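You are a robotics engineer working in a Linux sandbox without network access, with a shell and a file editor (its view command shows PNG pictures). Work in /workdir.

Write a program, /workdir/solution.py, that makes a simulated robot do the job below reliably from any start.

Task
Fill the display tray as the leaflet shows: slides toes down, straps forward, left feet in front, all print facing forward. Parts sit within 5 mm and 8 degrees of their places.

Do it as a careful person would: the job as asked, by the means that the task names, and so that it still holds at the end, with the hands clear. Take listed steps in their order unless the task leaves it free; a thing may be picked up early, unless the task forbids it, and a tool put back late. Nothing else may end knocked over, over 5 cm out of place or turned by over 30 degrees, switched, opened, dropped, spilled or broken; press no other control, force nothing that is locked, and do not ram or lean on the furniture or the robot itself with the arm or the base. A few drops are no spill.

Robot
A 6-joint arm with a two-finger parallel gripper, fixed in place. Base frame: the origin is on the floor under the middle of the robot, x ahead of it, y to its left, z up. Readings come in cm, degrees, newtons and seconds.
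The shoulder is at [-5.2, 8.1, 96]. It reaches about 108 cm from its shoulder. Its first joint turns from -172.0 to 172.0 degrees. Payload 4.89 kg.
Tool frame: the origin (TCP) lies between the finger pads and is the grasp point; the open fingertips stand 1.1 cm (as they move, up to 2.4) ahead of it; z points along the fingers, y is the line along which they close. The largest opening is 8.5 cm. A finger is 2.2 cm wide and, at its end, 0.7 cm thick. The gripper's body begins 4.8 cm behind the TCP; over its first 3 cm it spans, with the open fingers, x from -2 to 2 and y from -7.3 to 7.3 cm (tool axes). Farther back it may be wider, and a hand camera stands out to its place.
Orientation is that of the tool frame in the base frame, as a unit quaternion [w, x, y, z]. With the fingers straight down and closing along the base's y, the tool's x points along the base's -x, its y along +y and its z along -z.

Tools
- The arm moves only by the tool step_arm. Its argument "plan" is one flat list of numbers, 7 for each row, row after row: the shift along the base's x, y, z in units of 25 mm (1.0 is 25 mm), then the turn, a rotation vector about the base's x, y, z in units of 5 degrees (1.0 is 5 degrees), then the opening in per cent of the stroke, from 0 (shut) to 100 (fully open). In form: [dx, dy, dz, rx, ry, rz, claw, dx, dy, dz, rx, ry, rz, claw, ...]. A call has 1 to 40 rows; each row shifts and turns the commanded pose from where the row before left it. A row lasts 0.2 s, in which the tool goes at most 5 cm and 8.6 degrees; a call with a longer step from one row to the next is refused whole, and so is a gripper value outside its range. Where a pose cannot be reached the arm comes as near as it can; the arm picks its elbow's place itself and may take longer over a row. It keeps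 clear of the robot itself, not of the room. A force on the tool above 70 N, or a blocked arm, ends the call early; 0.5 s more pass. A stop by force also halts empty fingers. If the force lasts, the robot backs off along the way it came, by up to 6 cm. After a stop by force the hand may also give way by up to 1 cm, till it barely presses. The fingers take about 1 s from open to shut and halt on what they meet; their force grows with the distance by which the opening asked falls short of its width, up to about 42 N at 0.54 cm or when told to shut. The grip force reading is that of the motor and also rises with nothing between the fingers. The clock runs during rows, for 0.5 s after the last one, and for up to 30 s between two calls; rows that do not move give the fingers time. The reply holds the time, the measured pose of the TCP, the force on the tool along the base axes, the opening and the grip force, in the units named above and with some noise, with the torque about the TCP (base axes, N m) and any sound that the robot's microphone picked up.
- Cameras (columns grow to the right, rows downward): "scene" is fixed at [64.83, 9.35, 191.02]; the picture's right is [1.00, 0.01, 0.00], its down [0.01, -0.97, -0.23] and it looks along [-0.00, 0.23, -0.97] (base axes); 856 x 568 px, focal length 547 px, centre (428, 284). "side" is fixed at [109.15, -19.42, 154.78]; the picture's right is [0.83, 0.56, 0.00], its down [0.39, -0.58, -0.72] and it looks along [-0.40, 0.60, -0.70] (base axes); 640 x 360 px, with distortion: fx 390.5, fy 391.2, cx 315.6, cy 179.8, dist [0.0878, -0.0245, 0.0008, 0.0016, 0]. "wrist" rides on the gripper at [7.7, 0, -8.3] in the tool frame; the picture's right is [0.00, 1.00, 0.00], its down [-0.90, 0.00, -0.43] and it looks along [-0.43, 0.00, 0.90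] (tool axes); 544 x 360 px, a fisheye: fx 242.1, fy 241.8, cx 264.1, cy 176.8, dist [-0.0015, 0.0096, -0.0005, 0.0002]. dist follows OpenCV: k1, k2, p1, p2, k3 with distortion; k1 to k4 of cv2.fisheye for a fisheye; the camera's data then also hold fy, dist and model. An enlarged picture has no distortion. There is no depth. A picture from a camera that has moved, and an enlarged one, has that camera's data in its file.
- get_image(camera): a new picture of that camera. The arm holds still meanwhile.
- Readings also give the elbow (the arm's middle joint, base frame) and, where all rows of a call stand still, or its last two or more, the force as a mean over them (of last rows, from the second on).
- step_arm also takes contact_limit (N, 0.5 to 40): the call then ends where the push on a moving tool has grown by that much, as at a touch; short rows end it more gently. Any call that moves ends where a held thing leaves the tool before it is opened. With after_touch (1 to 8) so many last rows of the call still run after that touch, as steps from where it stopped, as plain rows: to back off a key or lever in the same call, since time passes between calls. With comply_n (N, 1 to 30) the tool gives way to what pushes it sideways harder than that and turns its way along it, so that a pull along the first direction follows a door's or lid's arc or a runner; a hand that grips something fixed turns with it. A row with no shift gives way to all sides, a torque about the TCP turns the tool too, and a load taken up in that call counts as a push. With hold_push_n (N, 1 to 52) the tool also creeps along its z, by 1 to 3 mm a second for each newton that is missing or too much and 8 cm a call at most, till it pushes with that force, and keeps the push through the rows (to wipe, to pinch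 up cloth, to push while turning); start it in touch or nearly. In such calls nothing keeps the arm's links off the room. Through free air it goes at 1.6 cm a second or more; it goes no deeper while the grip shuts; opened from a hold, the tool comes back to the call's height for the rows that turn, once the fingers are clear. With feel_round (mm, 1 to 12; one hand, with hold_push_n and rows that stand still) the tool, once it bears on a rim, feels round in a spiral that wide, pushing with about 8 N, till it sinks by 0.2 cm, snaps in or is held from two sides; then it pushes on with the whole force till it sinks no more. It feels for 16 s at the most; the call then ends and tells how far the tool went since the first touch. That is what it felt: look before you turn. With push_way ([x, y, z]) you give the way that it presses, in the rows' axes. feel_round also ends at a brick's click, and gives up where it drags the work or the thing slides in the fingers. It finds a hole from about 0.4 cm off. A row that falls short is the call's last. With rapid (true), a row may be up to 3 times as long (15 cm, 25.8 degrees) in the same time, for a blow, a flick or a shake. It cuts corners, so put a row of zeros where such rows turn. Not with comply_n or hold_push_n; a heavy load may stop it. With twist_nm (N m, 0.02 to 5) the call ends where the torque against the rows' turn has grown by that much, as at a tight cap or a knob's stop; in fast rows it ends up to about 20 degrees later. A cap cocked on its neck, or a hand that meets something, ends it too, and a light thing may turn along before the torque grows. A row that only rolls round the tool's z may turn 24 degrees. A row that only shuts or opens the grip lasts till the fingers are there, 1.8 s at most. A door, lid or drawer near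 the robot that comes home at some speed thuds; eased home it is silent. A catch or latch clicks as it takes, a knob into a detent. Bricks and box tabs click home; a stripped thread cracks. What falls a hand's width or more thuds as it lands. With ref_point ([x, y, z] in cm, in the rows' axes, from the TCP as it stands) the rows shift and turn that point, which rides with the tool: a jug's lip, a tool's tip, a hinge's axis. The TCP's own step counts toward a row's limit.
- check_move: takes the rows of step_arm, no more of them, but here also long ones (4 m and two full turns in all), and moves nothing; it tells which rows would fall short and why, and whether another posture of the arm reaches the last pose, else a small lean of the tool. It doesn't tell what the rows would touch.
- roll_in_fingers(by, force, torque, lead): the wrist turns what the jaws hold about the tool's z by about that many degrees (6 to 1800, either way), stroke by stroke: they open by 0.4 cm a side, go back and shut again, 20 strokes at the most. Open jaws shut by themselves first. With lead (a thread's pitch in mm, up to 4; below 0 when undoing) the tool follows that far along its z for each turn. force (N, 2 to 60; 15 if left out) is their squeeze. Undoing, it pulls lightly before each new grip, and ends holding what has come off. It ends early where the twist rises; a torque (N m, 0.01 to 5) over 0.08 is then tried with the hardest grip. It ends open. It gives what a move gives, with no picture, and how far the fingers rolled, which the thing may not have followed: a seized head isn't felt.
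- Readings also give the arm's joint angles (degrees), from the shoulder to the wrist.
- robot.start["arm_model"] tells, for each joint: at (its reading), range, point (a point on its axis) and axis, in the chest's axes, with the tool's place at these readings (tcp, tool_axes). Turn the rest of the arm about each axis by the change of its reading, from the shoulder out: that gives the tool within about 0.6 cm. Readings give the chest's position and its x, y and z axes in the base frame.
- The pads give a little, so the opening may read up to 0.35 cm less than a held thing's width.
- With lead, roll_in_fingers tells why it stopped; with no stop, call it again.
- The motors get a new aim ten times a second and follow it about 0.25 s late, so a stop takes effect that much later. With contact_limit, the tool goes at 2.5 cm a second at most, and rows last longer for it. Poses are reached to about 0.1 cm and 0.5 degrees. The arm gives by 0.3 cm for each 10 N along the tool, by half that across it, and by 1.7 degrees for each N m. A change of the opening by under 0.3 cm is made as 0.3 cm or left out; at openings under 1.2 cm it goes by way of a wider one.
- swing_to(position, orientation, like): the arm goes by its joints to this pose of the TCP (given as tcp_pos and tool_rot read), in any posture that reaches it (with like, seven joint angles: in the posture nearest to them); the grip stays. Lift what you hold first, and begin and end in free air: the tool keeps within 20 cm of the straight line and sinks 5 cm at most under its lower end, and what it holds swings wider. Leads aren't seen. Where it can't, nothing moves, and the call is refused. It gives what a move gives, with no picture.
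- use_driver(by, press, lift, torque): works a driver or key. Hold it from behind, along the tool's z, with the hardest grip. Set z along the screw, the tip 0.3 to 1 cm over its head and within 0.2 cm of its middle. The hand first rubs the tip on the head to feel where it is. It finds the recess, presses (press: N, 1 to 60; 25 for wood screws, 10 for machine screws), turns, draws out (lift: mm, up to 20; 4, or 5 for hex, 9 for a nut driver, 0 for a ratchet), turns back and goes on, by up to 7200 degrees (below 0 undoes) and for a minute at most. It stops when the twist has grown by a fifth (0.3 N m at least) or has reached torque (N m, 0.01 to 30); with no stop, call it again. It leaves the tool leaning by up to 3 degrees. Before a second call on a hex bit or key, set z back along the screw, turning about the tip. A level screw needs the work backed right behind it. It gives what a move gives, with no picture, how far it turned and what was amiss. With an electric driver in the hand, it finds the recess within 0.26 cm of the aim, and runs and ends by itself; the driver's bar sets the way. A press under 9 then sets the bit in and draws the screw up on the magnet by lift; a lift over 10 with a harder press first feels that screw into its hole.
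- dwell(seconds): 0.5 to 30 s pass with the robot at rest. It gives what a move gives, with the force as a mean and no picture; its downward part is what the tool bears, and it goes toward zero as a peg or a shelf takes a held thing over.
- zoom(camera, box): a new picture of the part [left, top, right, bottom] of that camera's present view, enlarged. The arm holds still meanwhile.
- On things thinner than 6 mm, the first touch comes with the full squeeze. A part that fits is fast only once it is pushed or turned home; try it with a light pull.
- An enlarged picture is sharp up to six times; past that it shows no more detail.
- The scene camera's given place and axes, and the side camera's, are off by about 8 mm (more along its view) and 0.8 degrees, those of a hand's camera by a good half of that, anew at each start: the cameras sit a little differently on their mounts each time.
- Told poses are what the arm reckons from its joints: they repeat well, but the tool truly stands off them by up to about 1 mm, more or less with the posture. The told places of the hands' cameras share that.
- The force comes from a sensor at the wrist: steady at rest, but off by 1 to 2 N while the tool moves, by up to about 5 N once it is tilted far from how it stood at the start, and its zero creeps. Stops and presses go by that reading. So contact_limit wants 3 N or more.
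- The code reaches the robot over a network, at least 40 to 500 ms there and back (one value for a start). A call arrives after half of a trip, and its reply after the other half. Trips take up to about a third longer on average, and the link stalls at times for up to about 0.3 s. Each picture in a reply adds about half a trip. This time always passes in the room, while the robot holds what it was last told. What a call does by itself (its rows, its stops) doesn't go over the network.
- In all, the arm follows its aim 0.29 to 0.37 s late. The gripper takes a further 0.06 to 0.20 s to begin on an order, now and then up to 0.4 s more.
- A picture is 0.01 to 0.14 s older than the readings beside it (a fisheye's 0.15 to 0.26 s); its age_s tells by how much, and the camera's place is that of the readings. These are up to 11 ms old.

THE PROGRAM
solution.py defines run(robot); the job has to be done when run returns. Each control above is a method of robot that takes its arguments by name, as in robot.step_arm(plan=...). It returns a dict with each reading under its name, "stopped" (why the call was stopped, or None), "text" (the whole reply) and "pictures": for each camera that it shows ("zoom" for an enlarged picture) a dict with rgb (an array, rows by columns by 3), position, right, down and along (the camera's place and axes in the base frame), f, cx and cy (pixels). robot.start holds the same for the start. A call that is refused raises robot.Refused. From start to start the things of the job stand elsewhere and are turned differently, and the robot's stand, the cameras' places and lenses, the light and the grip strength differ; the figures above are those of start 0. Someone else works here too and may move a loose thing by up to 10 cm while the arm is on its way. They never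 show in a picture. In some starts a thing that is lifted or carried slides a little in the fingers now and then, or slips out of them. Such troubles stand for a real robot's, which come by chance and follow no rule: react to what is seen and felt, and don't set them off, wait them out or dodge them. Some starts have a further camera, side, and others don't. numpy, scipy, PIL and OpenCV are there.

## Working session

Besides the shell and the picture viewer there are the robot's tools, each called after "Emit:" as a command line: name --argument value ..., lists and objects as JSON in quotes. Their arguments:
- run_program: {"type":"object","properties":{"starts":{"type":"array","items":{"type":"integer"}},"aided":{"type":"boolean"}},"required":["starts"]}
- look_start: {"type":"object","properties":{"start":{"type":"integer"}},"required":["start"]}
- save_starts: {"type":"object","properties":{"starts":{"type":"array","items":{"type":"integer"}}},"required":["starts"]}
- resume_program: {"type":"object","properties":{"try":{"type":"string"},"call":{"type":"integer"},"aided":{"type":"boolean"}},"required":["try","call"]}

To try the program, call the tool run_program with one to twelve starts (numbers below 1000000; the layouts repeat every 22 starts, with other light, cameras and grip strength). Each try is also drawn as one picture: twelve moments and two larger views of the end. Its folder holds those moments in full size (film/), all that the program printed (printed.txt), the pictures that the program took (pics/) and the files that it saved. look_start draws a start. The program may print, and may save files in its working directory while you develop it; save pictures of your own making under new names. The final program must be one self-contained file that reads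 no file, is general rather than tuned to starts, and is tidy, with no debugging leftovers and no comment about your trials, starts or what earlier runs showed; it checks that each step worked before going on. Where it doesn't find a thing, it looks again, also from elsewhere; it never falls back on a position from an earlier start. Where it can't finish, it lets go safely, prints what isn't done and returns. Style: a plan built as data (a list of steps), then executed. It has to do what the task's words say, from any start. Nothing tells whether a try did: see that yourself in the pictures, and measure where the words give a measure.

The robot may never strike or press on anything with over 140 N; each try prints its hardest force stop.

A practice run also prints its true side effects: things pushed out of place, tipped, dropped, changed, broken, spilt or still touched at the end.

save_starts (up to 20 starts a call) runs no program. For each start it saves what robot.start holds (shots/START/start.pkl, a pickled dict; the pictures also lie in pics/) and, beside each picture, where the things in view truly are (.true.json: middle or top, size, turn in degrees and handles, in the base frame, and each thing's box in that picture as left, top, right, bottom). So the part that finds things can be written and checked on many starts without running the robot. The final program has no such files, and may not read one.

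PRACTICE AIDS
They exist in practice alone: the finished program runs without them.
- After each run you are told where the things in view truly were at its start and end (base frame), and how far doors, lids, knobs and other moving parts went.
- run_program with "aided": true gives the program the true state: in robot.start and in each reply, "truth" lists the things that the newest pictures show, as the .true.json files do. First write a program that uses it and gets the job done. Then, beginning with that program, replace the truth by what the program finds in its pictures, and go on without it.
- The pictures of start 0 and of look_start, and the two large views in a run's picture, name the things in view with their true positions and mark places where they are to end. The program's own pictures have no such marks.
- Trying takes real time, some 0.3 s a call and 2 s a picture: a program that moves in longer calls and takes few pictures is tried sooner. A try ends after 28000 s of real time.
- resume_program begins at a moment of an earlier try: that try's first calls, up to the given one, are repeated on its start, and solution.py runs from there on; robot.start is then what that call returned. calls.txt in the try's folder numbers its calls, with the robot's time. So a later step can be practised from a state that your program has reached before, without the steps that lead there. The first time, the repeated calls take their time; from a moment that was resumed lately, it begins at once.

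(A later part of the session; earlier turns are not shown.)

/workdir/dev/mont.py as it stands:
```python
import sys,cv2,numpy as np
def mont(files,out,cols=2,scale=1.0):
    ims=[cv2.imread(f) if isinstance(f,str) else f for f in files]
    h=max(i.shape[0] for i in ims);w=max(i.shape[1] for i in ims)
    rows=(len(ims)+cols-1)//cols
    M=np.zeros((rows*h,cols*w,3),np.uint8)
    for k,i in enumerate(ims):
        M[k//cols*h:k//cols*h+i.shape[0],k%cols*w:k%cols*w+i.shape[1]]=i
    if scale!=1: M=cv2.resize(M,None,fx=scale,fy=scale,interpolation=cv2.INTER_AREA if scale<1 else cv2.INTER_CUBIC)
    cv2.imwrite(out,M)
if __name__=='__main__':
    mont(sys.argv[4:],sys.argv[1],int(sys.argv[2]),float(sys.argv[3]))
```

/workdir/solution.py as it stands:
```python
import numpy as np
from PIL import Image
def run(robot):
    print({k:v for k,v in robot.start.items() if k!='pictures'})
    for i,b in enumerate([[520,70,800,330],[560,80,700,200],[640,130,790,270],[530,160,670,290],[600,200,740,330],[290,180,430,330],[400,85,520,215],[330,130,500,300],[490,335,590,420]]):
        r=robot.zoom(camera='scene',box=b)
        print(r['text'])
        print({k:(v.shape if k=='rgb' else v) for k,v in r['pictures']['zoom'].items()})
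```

View /workdir/v/a.png

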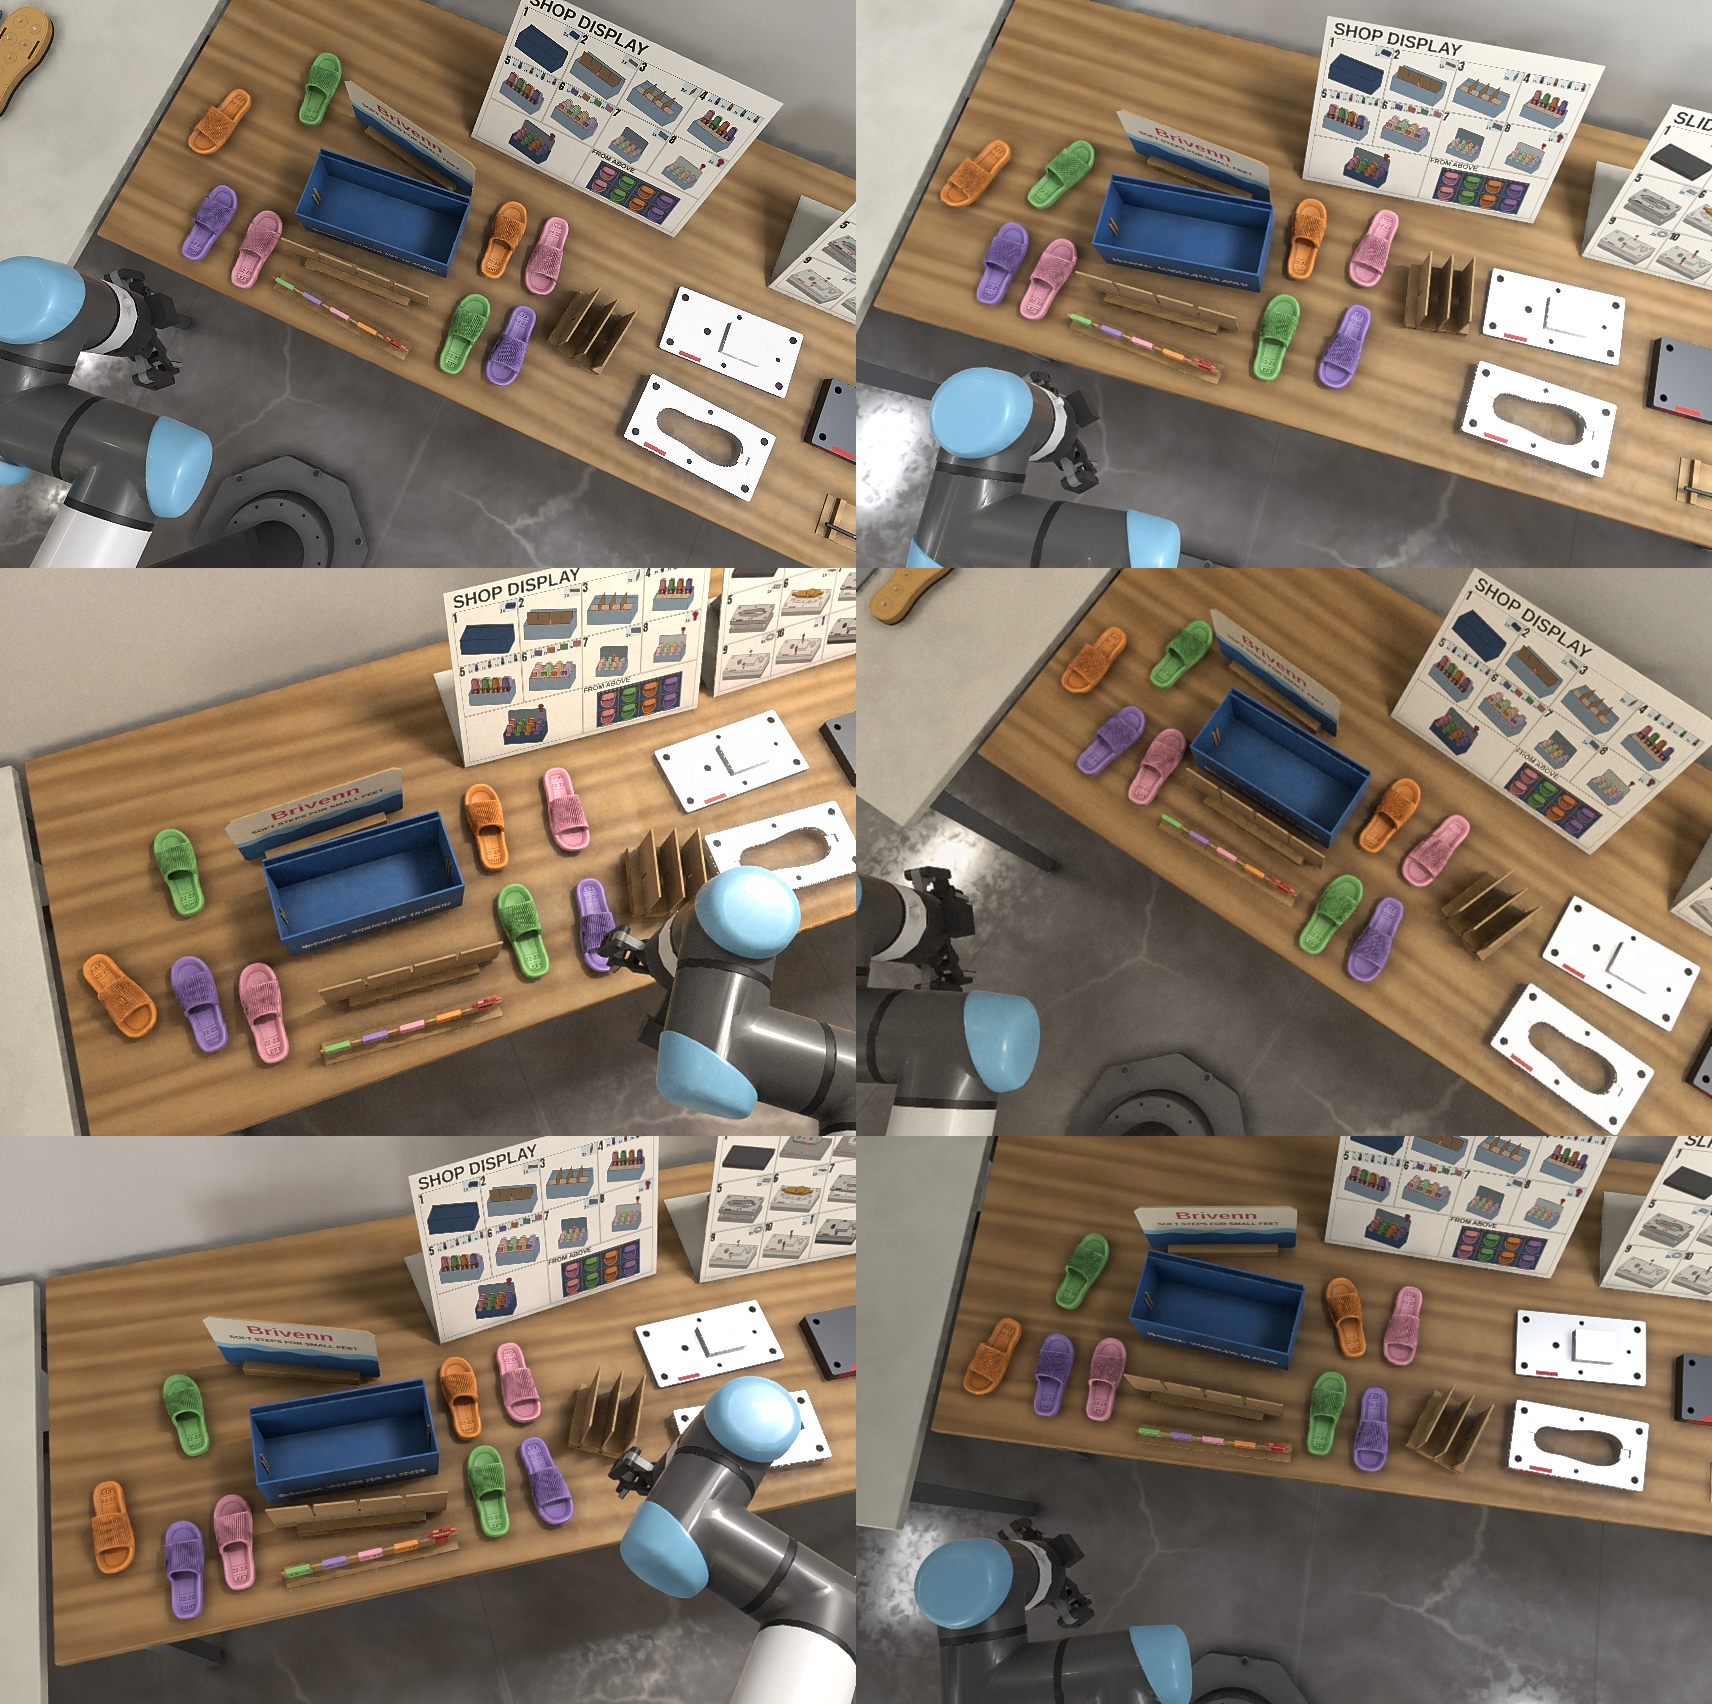

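```bash
cd /workdir; python3 dev/mont.py v/a.png 3 0.7 shots/{7,8,9,10,11,12,13,14,15,16,17,18}/pics/000_scene.png
python3 - <<'EOF'
import pickle,json,numpy as np
c,s_=np.cos(np.radians(-45)),np.sin(np.radians(-45))
for s in range(20):
    T={}
    for cam in ['scene','wrist','side']:
        t=json.load(open(f'shots/{s}/pics/000_{cam}.true.json'))['things']
        for x in t: T[(x['name'],tuple(x['centre']))]=x
    o=[]
    for x in T.values():
        n=''.join(w[:2] for w in x['name'].replace('toddler ','').replace('-foot','').split())
        X,Y,Z=x['centre']
        o.append(f"{n}({X*c+Y*s_:.0f},{-X*s_+Y*c:.0f},{(x['yaw']+45+180)%360-180:.0f})")
        if s==0 or x['name'] not in names: print(x)
    if s==0: names=set()
    names|={x['name'] for x in T.values()}
    print(s,' '.join(o))
EOF
```

```text
{'name': 'display tray', 'centre': [60.0, 50.8, 79.6], 'size': [27.5, 12.2, 11.3], 'yaw': -43.0, 'tilt': 0, 'foot_top_z': [74.0, 85.3], 'box': [280, 117, 343, 212]}
{'name': 'long divider', 'centre': [50.3, 44.6, 79.2], 'size': [26.8, 0.3, 9.5], 'yaw': -38.0, 'tilt': 0, 'foot_top_z': [74.5, 84.0], 'box': [258, 123, 283, 204]}
{'name': 'short divider', 'centre': [83.5, 18.4, 79.2], 'size': [10.8, 0.3, 9.5], 'yaw': 31.0, 'tilt': 0, 'foot_top_z': [74.5, 84.0], 'box': [289, 272, 340, 288]}
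{'name': 'short divider', 'centre': [85.3, 15.4, 79.2], 'size': [10.8, 0.3, 9.5], 'yaw': 31.0, 'tilt': 0, 'foot_top_z': [74.5, 84.0], 'box': [288, 286, 340, 304]}
{'name': 'short divider', 'centre': [87.1, 12.4, 79.2], 'size': [10.8, 0.3, 9.5], 'yaw': 31.0, 'tilt': 0, 'foot_top_z': [74.5, 84.0], 'box': [286, 303, 341, 325]}
{'name': 'pink left-foot toddler slide', 'centre': [36.2, 56.3, 76.4], 'size': [5.9, 14.9, 4.8], 'yaw': -45.0, 'tilt': 0, 'foot_top_z': [74.0, 78.8], 'box': [237, 126, 281, 144]}
{'name': 'pink right-foot toddler slide', 'centre': [91.7, 37.1, 76.4], 'size': [5.9, 14.9, 4.8], 'yaw': 102.0, 'tilt': 0, 'foot_top_z': [74.0, 78.8], 'box': [355, 238, 416, 270]}
{'name': 'pink size clip', 'centre': [45.1, 38.8, 77.1], 'size': [3.6, 0.7, 3.0], 'yaw': -45.0, 'tilt': 0, 'foot_top_z': [75.6, 78.6], 'box': [242, 165, 246, 178]}
{'name': 'green left-foot toddler slide', 'centre': [65.6, 27.8, 76.4], 'size': [5.9, 14.9, 4.8], 'yaw': -46.0, 'tilt': 0, 'foot_top_z': [74.0, 78.8], 'box': [249, 220, 307, 244]}
{'name': 'green right-foot toddler slide', 'centre': [47.6, 83.7, 76.4], 'size': [5.9, 14.9, 4.8], 'yaw': -33.0, 'tilt': 0, 'foot_top_z': [74.0, 78.8], 'box': [312, 98, 351, 117]}
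{'name': 'green size clip', 'centre': [37.3, 46.7, 77.1], 'size': [3.6, 0.7, 3.0], 'yaw': -45.0, 'tilt': 0, 'foot_top_z': [75.6, 78.6], 'box': [240, 142, 244, 154]}
{'name': 'orange left-foot toddler slide', 'centre': [32.3, 85.0, 76.4], 'size': [5.9, 14.9, 4.8], 'yaw': 142.0, 'tilt': 0, 'foot_top_z': [74.0, 78.8], 'box': [280, 83, 319, 102]}
{'name': 'orange right-foot toddler slide', 'centre': [77.4, 40.0, 76.4], 'size': [5.9, 14.9, 4.8], 'yaw': -50.0, 'tilt': 0, 'foot_top_z': [74.0, 78.8], 'box': [313, 208, 369, 231]}
{'name': 'orange size clip', 'centre': [48.9, 34.9, 77.1], 'size': [3.6, 0.7, 3.0], 'yaw': -45.0, 'tilt': 0, 'foot_top_z': [75.6, 78.6], 'box': [243, 177, 247, 190]}
{'name': 'purple left-foot toddler slide', 'centre': [76.1, 25.1, 76.4], 'size': [5.9, 14.9, 4.8], 'yaw': 134.0, 'tilt': 0, 'foot_top_z': [74.0, 78.8], 'box': [274, 244, 336, 273]}
{'name': 'purple right-foot toddler slide', 'centre': [30.3, 63.4, 76.4], 'size': [5.9, 14.9, 4.8], 'yaw': -50.0, 'tilt': 0, 'foot_top_z': [74.0, 78.8], 'box': [238, 110, 281, 126]}
0 ditr(7,78,2) lodi(4,67,7) shdi(46,72,76) shdi(49,71,76) shdi(53,70,76) pilesl(-14,65,0) pirisl(39,91,147) pisicl(4,59,0) grlesl(27,66,-1) grrisl(-26,93,12) grsicl(-7,59,0) orlesl(-37,83,-173) orrisl(26,83,-5) orsicl(10,59,0) pulesl(36,72,179) purisl(-23,66,-5)
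1 ditr(0,78,5) lodi(0,67,3) shdi(38,75,80) shdi(41,75,80) shdi(45,74,80) pilesl(-19,64,3) pirisl(29,85,-174) pisicl(0,59,-4) grlesl(21,65,1) grrisl(-23,97,8) grsicl(-11,60,-4) orlesl(-37,83,168) orrisl(21,84,2) orsicl(6,59,-4) pulesl(30,67,-179) purisl(-29,64,-2)
2 ditr(-14,79,4) lodi(-14,67,-1) shdi(27,81,97) shdi(30,81,97) shdi(34,82,97) pilesl(-35,67,-5) pirisl(18,87,172) pisicl(-15,60,-5) grlesl(5,67,0) grrisl(-40,85,-23) grsicl(-26,61,-5) orlesl(-55,82,158) orrisl(6,86,3) orsicl(-10,60,-5) pulesl(17,69,173) purisl(-44,67,0)
3 ditr(-5,81,-2) lodi(-2,66,-4) shdi(37,69,71) shdi(40,68,71) shdi(43,67,71) pilesl(-25,69,-1) pirisl(30,85,172) pisicl(-5,59,-3) grlesl(16,68,-4) grrisl(-32,94,3) grsicl(-16,60,-3) orlesl(-45,78,-155) orrisl(17,86,-9) orsicl(1,59,-3) pulesl(27,65,169) purisl(-34,73,6)
4 ditr(-14,80,0) lodi(-13,70,0) shdi(24,80,70) shdi(28,78,70) shdi(31,77,70) pilesl(-34,69,6) pirisl(15,83,171) pisicl(-14,63,2) grlesl(6,64,-1) grrisl(-43,89,-4) grsicl(-25,62,2) orlesl(-55,80,176) orrisl(5,84,-3) orsicl(-8,63,2) pulesl(14,65,-173) purisl(-43,69,-8)
5 ditr(-5,72,-2) lodi(-5,61,-6) shdi(35,70,63) shdi(38,69,63) shdi(41,67,63) pilesl(-24,61,1) pirisl(25,79,179) pisicl(-4,55,1) grlesl(16,61,-4) grrisl(-30,84,9) grsicl(-15,54,1) orlesl(-43,68,-176) orrisl(15,78,-3) orsicl(1,55,1) pulesl(25,61,-175) purisl(-32,59,-2)
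6 ditr(-10,91,-6) lodi(-10,76,-4) shdi(29,77,69) shdi(33,76,69) shdi(36,74,69) pilesl(-29,77,0) pirisl(23,94,175) pisicl(-7,68,0) grlesl(11,76,-4) grrisl(-36,96,-17) grsicl(-18,68,0) orlesl(-49,78,163) orrisl(13,94,19) orsicl(-2,68,0) pulesl(20,74,-178) purisl(-38,77,0)
7 ditr(0,91,-3) lodi(1,78,-11) shdi(39,78,89) shdi(43,78,89) shdi(46,78,89) pilesl(-19,73,1) pirisl(35,94,161) pisicl(-1,70,-3) grlesl(20,76,-2) grrisl(-26,102,23) grsicl(-12,71,-3) orlesl(-39,93,-156) orrisl(22,94,-2) orsicl(5,70,-3) pulesl(31,74,-171) purisl(-28,79,1)
8 ditr(-14,75,-11) lodi(-13,62,4) shdi(26,82,70) shdi(29,80,70) shdi(33,79,70) pilesl(-34,60,4) pirisl(16,79,-174) pisicl(-14,55,-3) grlesl(6,62,-4) grrisl(-37,87,-12) grsicl(-25,56,-3) orlesl(-56,72,-169) orrisl(6,82,0) orsicl(-9,55,-3) pulesl(19,59,-168) purisl(-43,67,-3)
9 ditr(2,80,5) lodi(-0,66,7) shdi(41,67,62) shdi(44,66,62) shdi(47,64,62) pilesl(-19,66,-6) pirisl(31,84,171) pisicl(0,59,0) grlesl(21,66,-3) grrisl(-22,96,17) grsicl(-11,59,0) orlesl(-41,80,-167) orrisl(21,84,2) orsicl(6,59,0) pulesl(30,66,-176) purisl(-28,74,4)
10 ditr(-15,82,1) lodi(-15,68,3) shdi(26,77,89) shdi(29,77,89) shdi(33,77,89) pilesl(-35,67,-2) pirisl(17,86,-163) pisicl(-13,59,-3) grlesl(6,66,-4) grrisl(-39,88,40) grsicl(-24,59,-3) orlesl(-54,79,177) orrisl(5,85,8) orsicl(-7,59,-3) pulesl(18,68,176) purisl(-43,67,-4)
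11 ditr(-3,77,-1) lodi(-3,66,-3) shdi(36,71,115) shdi(39,72,115) shdi(42,74,115) pilesl(-23,68,1) pirisl(27,84,179) pisicl(-5,59,3) grlesl(16,64,-1) grrisl(-29,89,-26) grsicl(-16,58,3) orlesl(-43,87,-170) orrisl(17,84,-6) orsicl(0,59,3) pulesl(25,64,-170) purisl(-33,66,-5)
12 ditr(-14,77,1) lodi(-14,67,2) shdi(25,73,88) shdi(28,73,88) shdi(32,73,88) pilesl(-35,66,3) pirisl(18,85,-180) pisicl(-15,60,-2) grlesl(5,66,1) grrisl(-44,84,5) grsicl(-26,60,-2) orlesl(-55,80,164) orrisl(6,85,-8) orsicl(-9,59,-2) pulesl(15,65,175) purisl(-43,66,3)
13 ditr(-0,80,-3) lodi(-1,68,13) shdi(37,68,85) shdi(41,68,85) shdi(44,68,85) pilesl(-20,66,-4) pirisl(33,88,169) pisicl(-0,59,-5) grlesl(20,67,-11) grrisl(-26,83,0) grsicl(-11,60,-5) orlesl(-37,84,-171) orrisl(19,84,4) orsicl(5,58,-5) pulesl(29,65,-179) purisl(-28,66,-2)
14 ditr(-5,87,0) lodi(-4,74,9) shdi(36,85,63) shdi(39,83,63) shdi(42,81,63) pilesl(-26,72,2) pirisl(24,91,-180) pisicl(-5,65,-1) grlesl(16,70,-9) grrisl(-33,96,-10) grsicl(-16,65,-1) orlesl(-44,88,-172) orrisl(16,91,1) orsicl(0,65,-1) pulesl(25,69,-176) purisl(-34,70,-4)
15 ditr(2,90,1) lodi(-1,79,6) shdi(38,81,78) shdi(41,80,78) shdi(45,80,78) pilesl(-19,76,3) pirisl(30,97,170) pisicl(0,68,0) grlesl(21,77,-3) grrisl(-28,93,9) grsicl(-11,68,0) orlesl(-39,79,-166) orrisl(21,94,2) orsicl(6,68,0) pulesl(29,74,179) purisl(-28,74,0)
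16 ditr(1,76,-3) lodi(-1,62,-4) shdi(39,63,90) shdi(43,63,90) shdi(46,63,90) pilesl(-20,59,1) pirisl(34,79,162) pisicl(0,55,-1) grlesl(22,59,0) grrisl(-26,93,31) grsicl(-11,55,-1) orlesl(-41,64,177) orrisl(21,83,6) orsicl(6,54,-1) pulesl(32,60,-180) purisl(-28,62,8)
17 ditr(-15,75,4) lodi(-14,60,3) shdi(27,69,82) shdi(31,69,82) shdi(34,68,82) pilesl(-34,59,0) pirisl(17,84,179) pisicl(-13,53,2) grlesl(7,62,0) grrisl(-45,87,-7) grsicl(-24,53,2) orlesl(-55,72,-166) orrisl(6,82,-14) orsicl(-7,53,2) pulesl(17,67,171) purisl(-43,60,-5)
18 ditr(-5,76,1) lodi(-5,61,-6) shdi(35,66,114) shdi(38,67,114) shdi(41,69,114) pilesl(-25,63,2) pirisl(24,83,-179) pisicl(-6,54,-3) grlesl(15,62,10) grrisl(-31,84,-4) grsicl(-17,54,-3) orlesl(-45,80,178) orrisl(15,83,1) orsicl(0,53,-3) pulesl(25,64,-178) purisl(-34,63,-2)
19 ditr(-6,79,-1) lodi(-3,67,9) shdi(34,72,81) shdi(38,71,81) shdi(41,71,81) pilesl(-26,70,2) pirisl(25,84,176) pisicl(-5,58,3) grlesl(16,66,-4) grrisl(-29,93,-10) grsicl(-16,57,3) orlesl(-45,68,164) orrisl(15,83,-11) orsicl(1,58,3) pulesl(25,66,-176) purisl(-34,65,-2)
```

View /workdir/v/a.png

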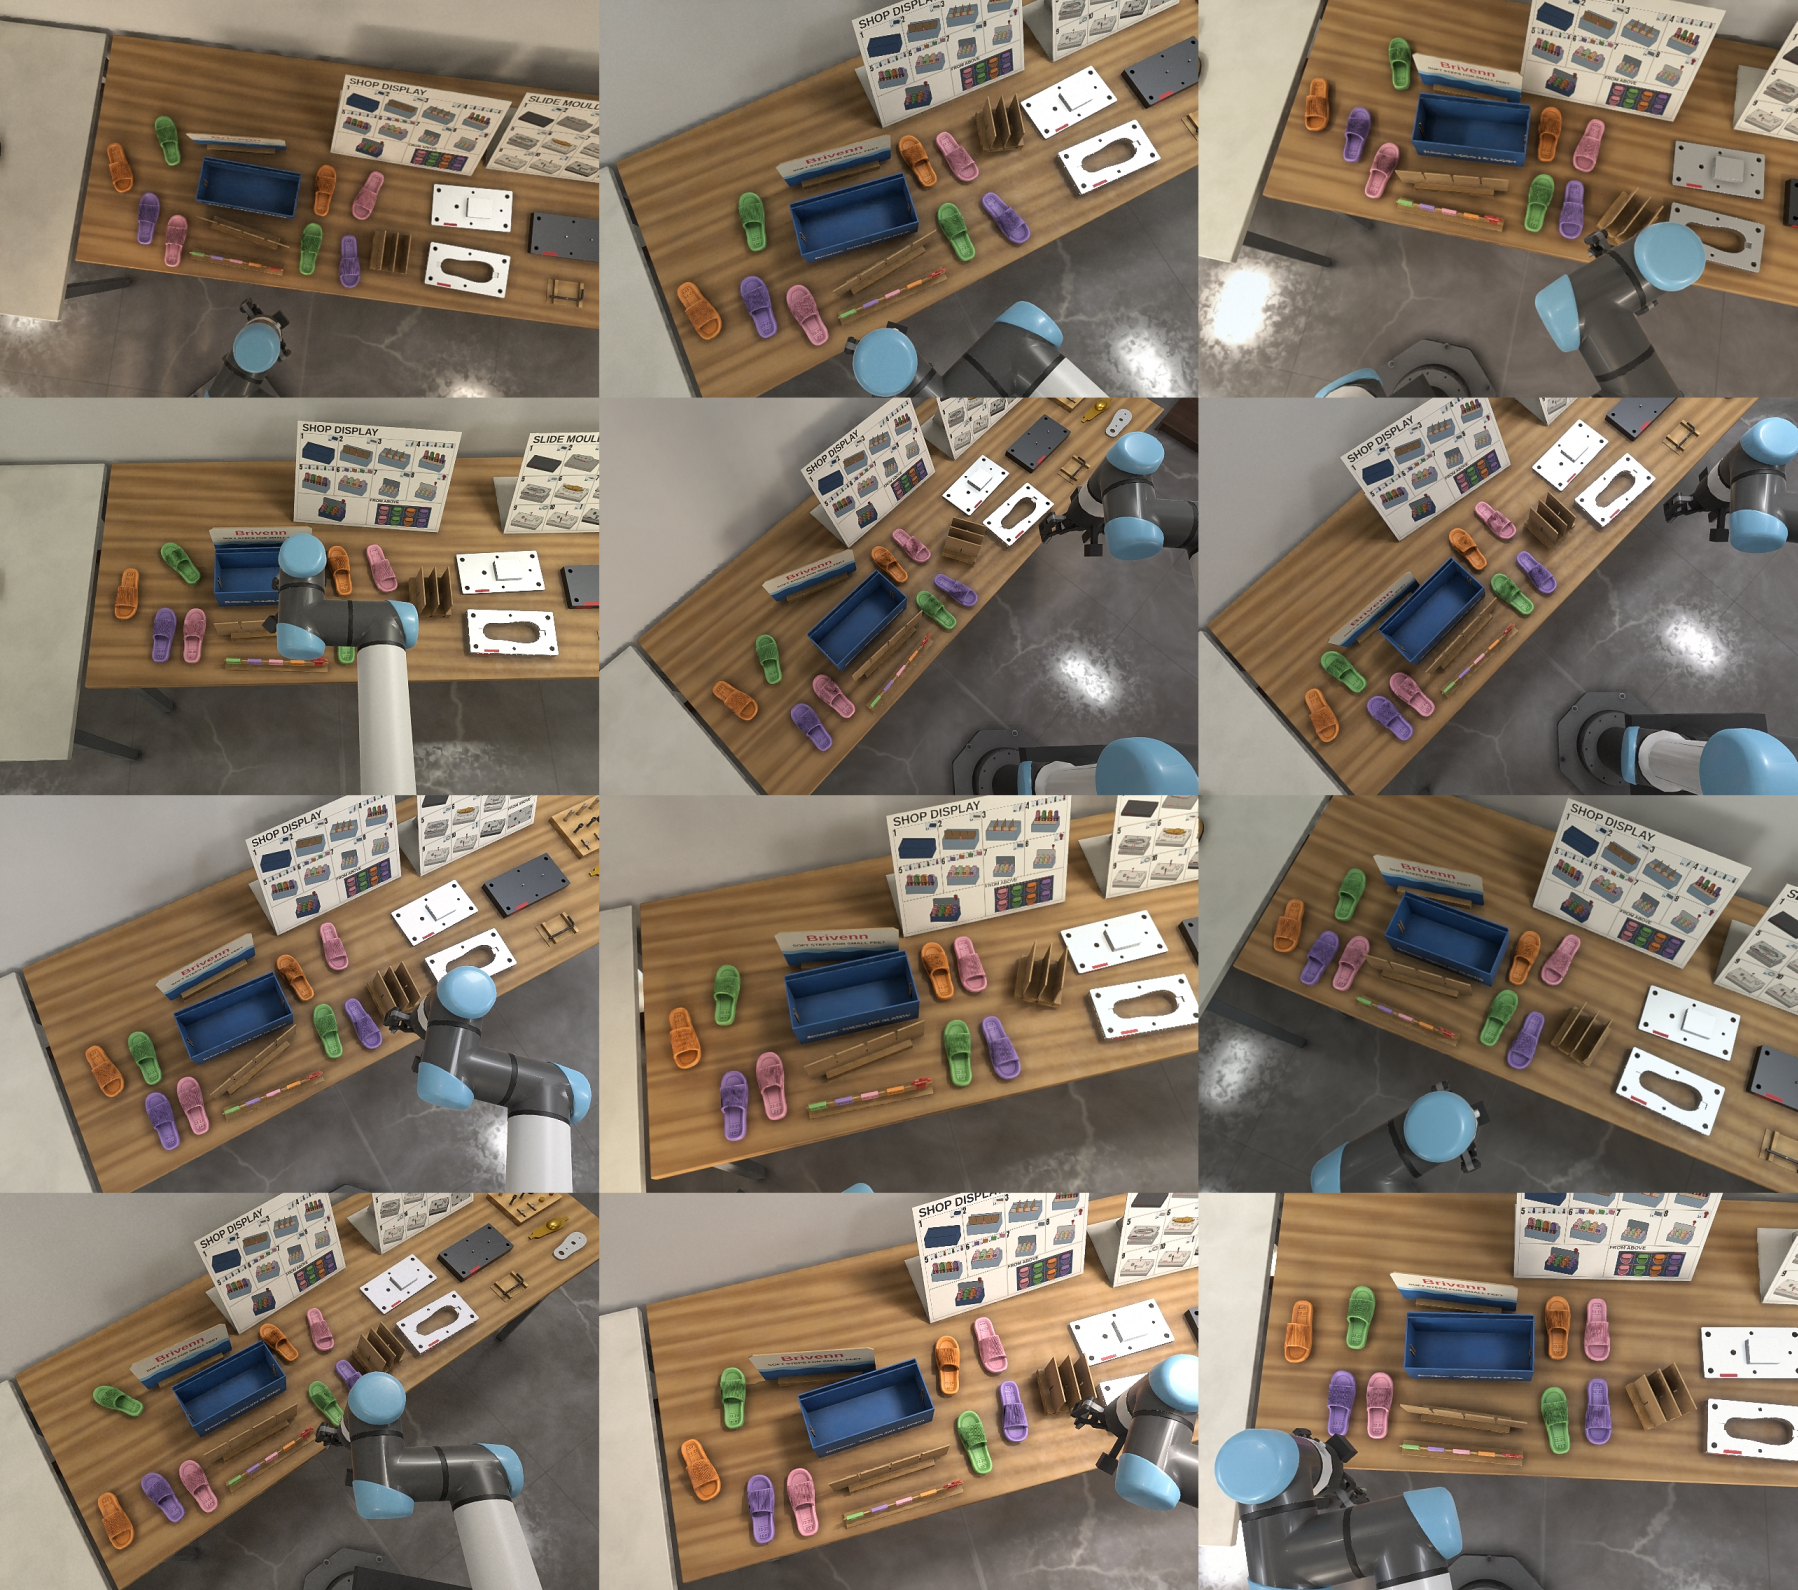

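```bash
cd /workdir; cat > dev/base.py <<'EOF'
import numpy as np, cv2, pickle, json, time
from scipy.spatial.transform import Rotation as Rot
def Rz(d): return Rot.from_euler('z',d,degrees=True).as_matrix()
def Rx(d): return Rot.from_euler('x',d,degrees=True).as_matrix()
def Ry(d): return Rot.from_euler('y',d,degrees=True).as_matrix()
def q2R(q): return Rot.from_quat([q[1],q[2],q[3],q[0]]).as_matrix()
def R2q(R):
    q=Rot.from_matrix(R).as_quat(); return [float(q[3]),float(q[0]),float(q[1]),float(q[2])]
DOWN=np.diag([-1.,1,-1])
CAM=np.array([7.7,0,-8.3])
def unit(v): v=np.array(v,float); return v/np.linalg.norm(v)
class Arm:
    def __init__(s,robot):
        s.r=robot; s.last=robot.start; s.p=np.array(s.last['tcp_pos']); s.R=q2R(s.last['tool_rot']); s.claw=100.
    def note(s,r,tag=''):
        s.last=r
        mp=np.array(r['tcp_pos']); mR=q2R(r['tool_rot'])
        print(tag,'t',r['clock'],'err',np.round(mp-s.p,2),np.round(Rot.from_matrix(mR@s.R.T).as_rotvec(degrees=True),2),'F',r['wrist_force'],'M',r['moment'],'w',r['width'],r['gripper_force'],'J',r['joint angles'],r['stopped'],list(r['pictures']))
        if r['stopped']: print(r['text']); s.p,s.R=mp,mR
        return r
    def go(s,p=None,R=None,claw=None,v=4.,w=7.,hold=0,tag='go',**kw):
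        p=s.p if p is None else np.array(p,float); R=s.R if R is None else R
        if claw is not None: s.claw=claw
        d=p-s.p; rv=Rot.from_matrix(R@s.R.T).as_rotvec(degrees=True)
        n=int(max(1,np.ceil(np.linalg.norm(d)/v),np.ceil(np.linalg.norm(rv)/w)))
        rows=[list(d/n/2.5)+list(rv/n/5)+[s.claw]]*n+[[0]*6+[s.claw]]*hold
        s.p,s.R=p,R
        for i in range(0,len(rows),40):
            r=s.r.step_arm(plan=[float(x) for row in rows[i:i+40] for x in row],**kw)
        return s.note(r,tag)
    def lookat(s,target,dist,yaw,pitch):
        # pitch: angle of camera axis from straight down, toward heading yaw
        R=Rz(yaw)@Ry(-(pitch-25.5))@DOWN
        along=R@unit([-0.4305,0,0.9026])
        c=np.array(target)-along*dist
        return s.go(c-R@CAM,R,hold=2)
    def zoom(s,pt=None,k=2,cam='wrist'):
        W,H=544,360
        cx,cy=(264,177) if pt is None else pt
        return s.r.zoom(camera=cam,box=[int(cx-W/k/2),int(cy-H/k/2),int(cx+W/k/2),int(cy+H/k/2)])
def thing(truth,name): return [t for t in truth if name in t['name']]
EOF
cat > dev/e1.py <<'EOF'
def run(robot):
    a=Arm(robot); T=robot.start['truth']
    import os; print(os.getcwd(), os.listdir('.'), os.path.exists('/workdir/dev/base.py'))
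    tr=thing(T,'tray')[0]; c=np.array(tr['centre']); 
    U=Rz(-45)
    a.go([30,40,115],Rz(45)@DOWN)
    r=a.lookat(c+U@[36,24,8],42,45,45)
    print(r['text']); 
    r=a.zoom(k=1.5); print(r['text']); print({k:(v.shape if k=='rgb' else v) for k,v in r['pictures']['zoom'].items()})
    for y in (110,177,240):
        for x in (180,264,350):
            a.zoom((x,y),4.5)
    r=robot.get_image(camera='wrist'); print(r['text'])
    print(robot.check_move(plan=[4,0,0,0,0,0,100,40,0,0,0,0,0,100]))
EOF
cat dev/base.py dev/e1.py > solution.py
```

```text
(no output)
```

Emit:
run_program --starts '[5]' --aided true

```text
start 5: the program ran to its end; ended at 13 s after 14 calls; force stops 0; side effects: none; picture: runs/003_start5/film.png
truly, at the start (base frame, cm): display tray middle [47.7, 54.5, 79.6], turned -47.0 degrees; long divider middle [39.9, 46.5, 79.2], turned -51.0 degrees; short divider middle [74.1, 25.0, 79.2], turned 18.0 degrees; short divider middle [75.2, 21.7, 79.2], turned 18.0 degrees; short divider middle [76.3, 18.4, 79.2], turned 18.0 degrees; pink left-foot toddler slide middle [26.1, 60.7, 76.4], turned -44.0 degrees; pink right-foot toddler slide middle [73.4, 37.7, 76.4], turned 134.0 degrees; pink size clip middle [35.5, 41.6, 77.1], turned -44.0 degrees; green left-foot toddler slide middle [54.4, 31.8, 76.4], turned -49.0 degrees; green right-foot toddler slide middle [38.6, 80.9, 76.4], turned -36.0 degrees; green size clip middle [27.6, 49.3, 77.1], turned -44.0 degrees; orange left-foot toddler slide middle [17.6, 78.5, 76.4], turned 139.0 degrees; orange right-foot toddler slide middle [65.9, 44.0, 76.4], turned -48.0 degrees; orange size clip middle [39.4, 37.8, 77.1], turned -44.0 degrees; purple left-foot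 toddler slide middle [60.8, 25.2, 76.4], turned 140.0 degrees; purple right-foot toddler slide middle [18.6, 64.5, 76.4], turned -47.0 degrees
truly, at the end (base frame, cm): display tray middle [47.7, 54.5, 79.6], turned -47.0 degrees; long divider middle [39.9, 46.5, 79.2], turned -51.0 degrees; short divider middle [74.1, 25.0, 79.2], turned 18.0 degrees; short divider middle [75.2, 21.7, 79.2], turned 18.0 degrees; short divider middle [76.3, 18.4, 79.2], turned 18.0 degrees; pink left-foot toddler slide middle [26.1, 60.7, 76.4], turned -44.0 degrees; pink right-foot toddler slide middle [73.4, 37.7, 76.4], turned 134.0 degrees; pink size clip middle [35.5, 41.6, 77.1], turned -44.0 degrees; green left-foot toddler slide middle [54.4, 31.8, 76.4], turned -49.0 degrees; green right-foot toddler slide middle [38.6, 80.9, 76.4], turned -36.0 degrees; green size clip middle [27.6, 49.3, 77.1], turned -44.0 degrees; orange left-foot toddler slide middle [17.6, 78.5, 76.4], turned 139.0 degrees; orange right-foot toddler slide middle [65.9, 44.0, 76.4], turned -48.0 degrees; orange size clip middle [39.4, 37.8, 77.1], turned -44.0 degrees; purple left-foot toddler slide middle [60.8, 25.2, 76.4], turned 140.0 degrees; purple right-foot toddler slide middle [18.6, 64.5, 76.4], turned -47.0 degrees
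would fall short': 'row 2 (row 2: joint 3 at its end (1 is at the shoulder); short by 94.6 cm and 0.0 degrees; no clear posture reaches the last pose from here)', 'truth': [{'name': 'display tray', 'centre': [47.7, 54.5, 79.6], 'size': [27.5, 12.2, 11.3], 'yaw': -47.0, 'tilt': 0, 'foot_top_z': [74.0, 85.3]}, {'name': 'long divider', 'centre': [39.9, 46.5, 79.2], 'size': [26.8, 0.3, 9.5], 'yaw': -51.0, 'tilt': 0, 'foot_top_z': [74.5, 84.0]}, {'name': 'short divider', 'centre': [74.1, 25.0, 79.2], 'size': [10.8, 0.3, 9.5], 'yaw': 18.0, 'tilt': 0, 'foot_top_z': [74.5, 84.0]}, {'name': 'short divider', 'centre': [75.2, 21.7, 79.2], 'size': [10.8, 0.3, 9.5], 'yaw': 18.0, 'tilt': 0, 'foot_top_z': [74.5, 84.0]}, {'name': 'short divider', 'centre': [76.3, 18.4, 79.2], 'size': [10.8, 0.3, 9.5], 'yaw': 18.0, 'tilt': 0, 'foot_top_z': [74.5, 84.0]}, {'name': 'pink left-foot toddler slide', 'centre': [26.1, 60.7, 76.4], 'size': [5.9, 14.9, 4.8], 'yaw': -44.0, 'tilt': 0, 'foot_top_z': [74.0, 78.8]}, {'name': 'pink right-foot toddler slide', 'centre': [73.4, 37.7, 76.4], 'size': [5.9, 14.9, 4.8], 'yaw': 134.0, 'tilt': 0, 'foot_top_z': [74.0, 78.8]}, {'name': 'pink size clip', 'centre': [35.5, 41.6, 77.1], 'size': [3.6, 0.7, 3.0], 'yaw': -44.0, 'tilt': 0, 'foot_top_z': [75.6, 78.6]}, {'name': 'green left-foot toddler slide', 'centre': [54.4, 31.8, 76.4], 'size': [5.9, 14.9, 4.8], 'yaw': -49.0, 'tilt': 0, 'foot_top_z': [74.0, 78.8]}, {'name': 'green right-foot toddler slide', 'centre': [38.6, 80.9, 76.4], 'size': [5.9, 14.9, 4.8], 'yaw': -36.0, 'tilt': 0, 'foot_top_z': [74.0, 78.8]}, {'name': 'green size clip', 'centre': [27.6, 49.3, 77.1], 'size': [3.6, 0.7, 3.0], 'yaw': -44.0, 'tilt': 0, 'foot_top_z': [75.6, 78.6]}, {'name': 'orange left-foot toddler slide', 'centre': [17.6, 78.5, 76.4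], 'size': [5.9, 14.9, 4.8], 'yaw': 139.0, 'tilt': 0, 'foot_top_z': [74.0, 78.8]}, {'name': 'orange right-foot toddler slide', 'centre': [65.9, 44.0, 76.4], 'size': [5.9, 14.9, 4.8], 'yaw': -48.0, 'tilt': 0, 'foot_top_z': [74.0, 78.8]}, {'name': 'orange size clip', 'centre': [39.4, 37.8, 77.1], 'size': [3.6, 0.7, 3.0], 'yaw': -44.0, 'tilt': 0, 'foot_top_z': [75.6, 78.6]}, {'name': 'purple left-foot toddler slide', 'centre': [60.8, 25.2, 76.4], 'size': [5.9, 14.9, 4.8], 'yaw': 140.0, 'tilt': 0, 'foot_top_z': [74.0, 78.8]}, {'name': 'purple right-foot toddler slide', 'centre': [18.6, 64.5, 76.4], 'size': [5.9, 14.9, 4.8], 'yaw': -47.0, 'tilt': 0, 'foot_top_z': [74.0, 78.8]}], 'pictures': {}}
```

```bash
cd /workdir; cut -c1-600 runs/003_start5/printed.txt; ls runs/003_start5/pics; cat runs/003_start5/calls.txt | cut -c1-200
```

```text
/workdir/runs/003_start5 ['.link', 'solution.py', 'printed.txt', 'pics'] True
go t 3.2 err [-0.01  0.    0.03] [ 0.02  0.26 -0.23] F [1.0, -0.4, -0.1] M [0.05, 0.12, -0.01] w 8.51 0.0 J [42.2, -6.0, 0.0, 94.5, 88.3, 89.8, -2.6] None []
go t 6.9 err [ 0.06 -0.03 -0.07] [ 0.02  0.07 -0.13] F [0.4, 1.0, 0.8] M [-0.15, 0.06, -0.04] w 8.51 0.0 J [11.1, 27.6, 0.0, 64.9, 108.8, 79.2, -32.3] None []
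clock: 6.9
tcp_pos: [76.28, 32.08, 111.98]
tool_rot: [0.156, -0.376, 0.911, 0.065]
wrist_force: [0.4, 1.0, 0.8]
mean force: [1.15, 0.86, 1.04]
moment: [-0.15, 0.06, -0.04]
width: 8.51
gripper_force: 0.0
joint angles: [11.1, 27.6, 0.0, 64.9, 108.8, 79.2, -32.3]
elbow: [25.19, 4.51, 133.7]
joints allow a turn about the tool's z of: [200.0, -140.0]
chest position: [0.01, -0.02, 95.99]
chest axes: [[1.0, 0.0, 0.0], [0.0, 1.0, 0.0], [0.0, 0.0, 1.0]]
1.08 times; it has an f, cx and cy of its own
{'position': array([ 69.12,  24.9 , 117.19]), 'right': array([-0.7061,  0.7081,  0.0028]), 'down': array([0.502 , 0.4976, 0.7073]), 'along': array([ 0.4995,  0.5008, -0.7069]), 'f': 261.5, 'cx': 273.3, 'cy': 271.4, 'age_s': 0.231, 'rgb': (544, 544, 3)}
taken
{'stopped': None, 'text': 'would fall short: row 2 (row 2: joint 3 at its end (1 is at the shoulder); short by 94.6 cm and 0.0 degrees; no clear posture reaches the last pose from here)', 'would fall short': 'row 2 (row 2: joint 3 at its end (1 is at the shoulder); short by 94.6 cm and 0.0 degrees; no clear posture reaches the last pose from here)', 'truth': [{'name': 'display tray', 'centre': [47.7, 54.5, 79.6], 'size': [27.5, 12.2, 11.3], 'yaw': -47.0, 'tilt': 0, 'foot_top_z': [74.0, 85.3]}, {'name': 'long divider', 'centre': [39.9, 46.5, 79.2], 'size': [26.8, 0.3, 9.5], 'yaw': -51.0, 'tilt'
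000_scene.json
000_scene.png
000_side.json
000_side.png
000_wrist.json
000_wrist.png
004_zoom.json
004_zoom.png
005_zoom.json
005_zoom.png
006_zoom.json
006_zoom.png
007_zoom.json
007_zoom.png
008_zoom.json
008_zoom.png
009_zoom.json
009_zoom.png
010_zoom.json
010_zoom.png
011_zoom.json
011_zoom.png
012_zoom.json
012_zoom.png
013_zoom.json
013_zoom.png
015_wrist.json
015_wrist.png
1 3.2 s step_arm
2 6.9 s step_arm
3 7.3 s zoom
4 7.8 s zoom
5 8.3 s zoom
6 8.8 s zoom
7 9.4 s zoom
8 9.9 s zoom
9 10.5 s zoom
10 11.0 s zoom
11 11.6 s zoom
12 12.1 s zoom
13 12.6 s get_image
14 13.2 s check_move
```

```bash
cd /workdir; python3 - <<'EOF'
import sys; sys.path.insert(0,'dev')
from mont import *
ims=[cv2.imread(f'runs/003_start5/pics/{i:03d}_zoom.png')[::-1,::-1] for i in range(13,4,-1)]
mont(ims,'v/a.png',3)
EOF
```

```text
(no output)
```

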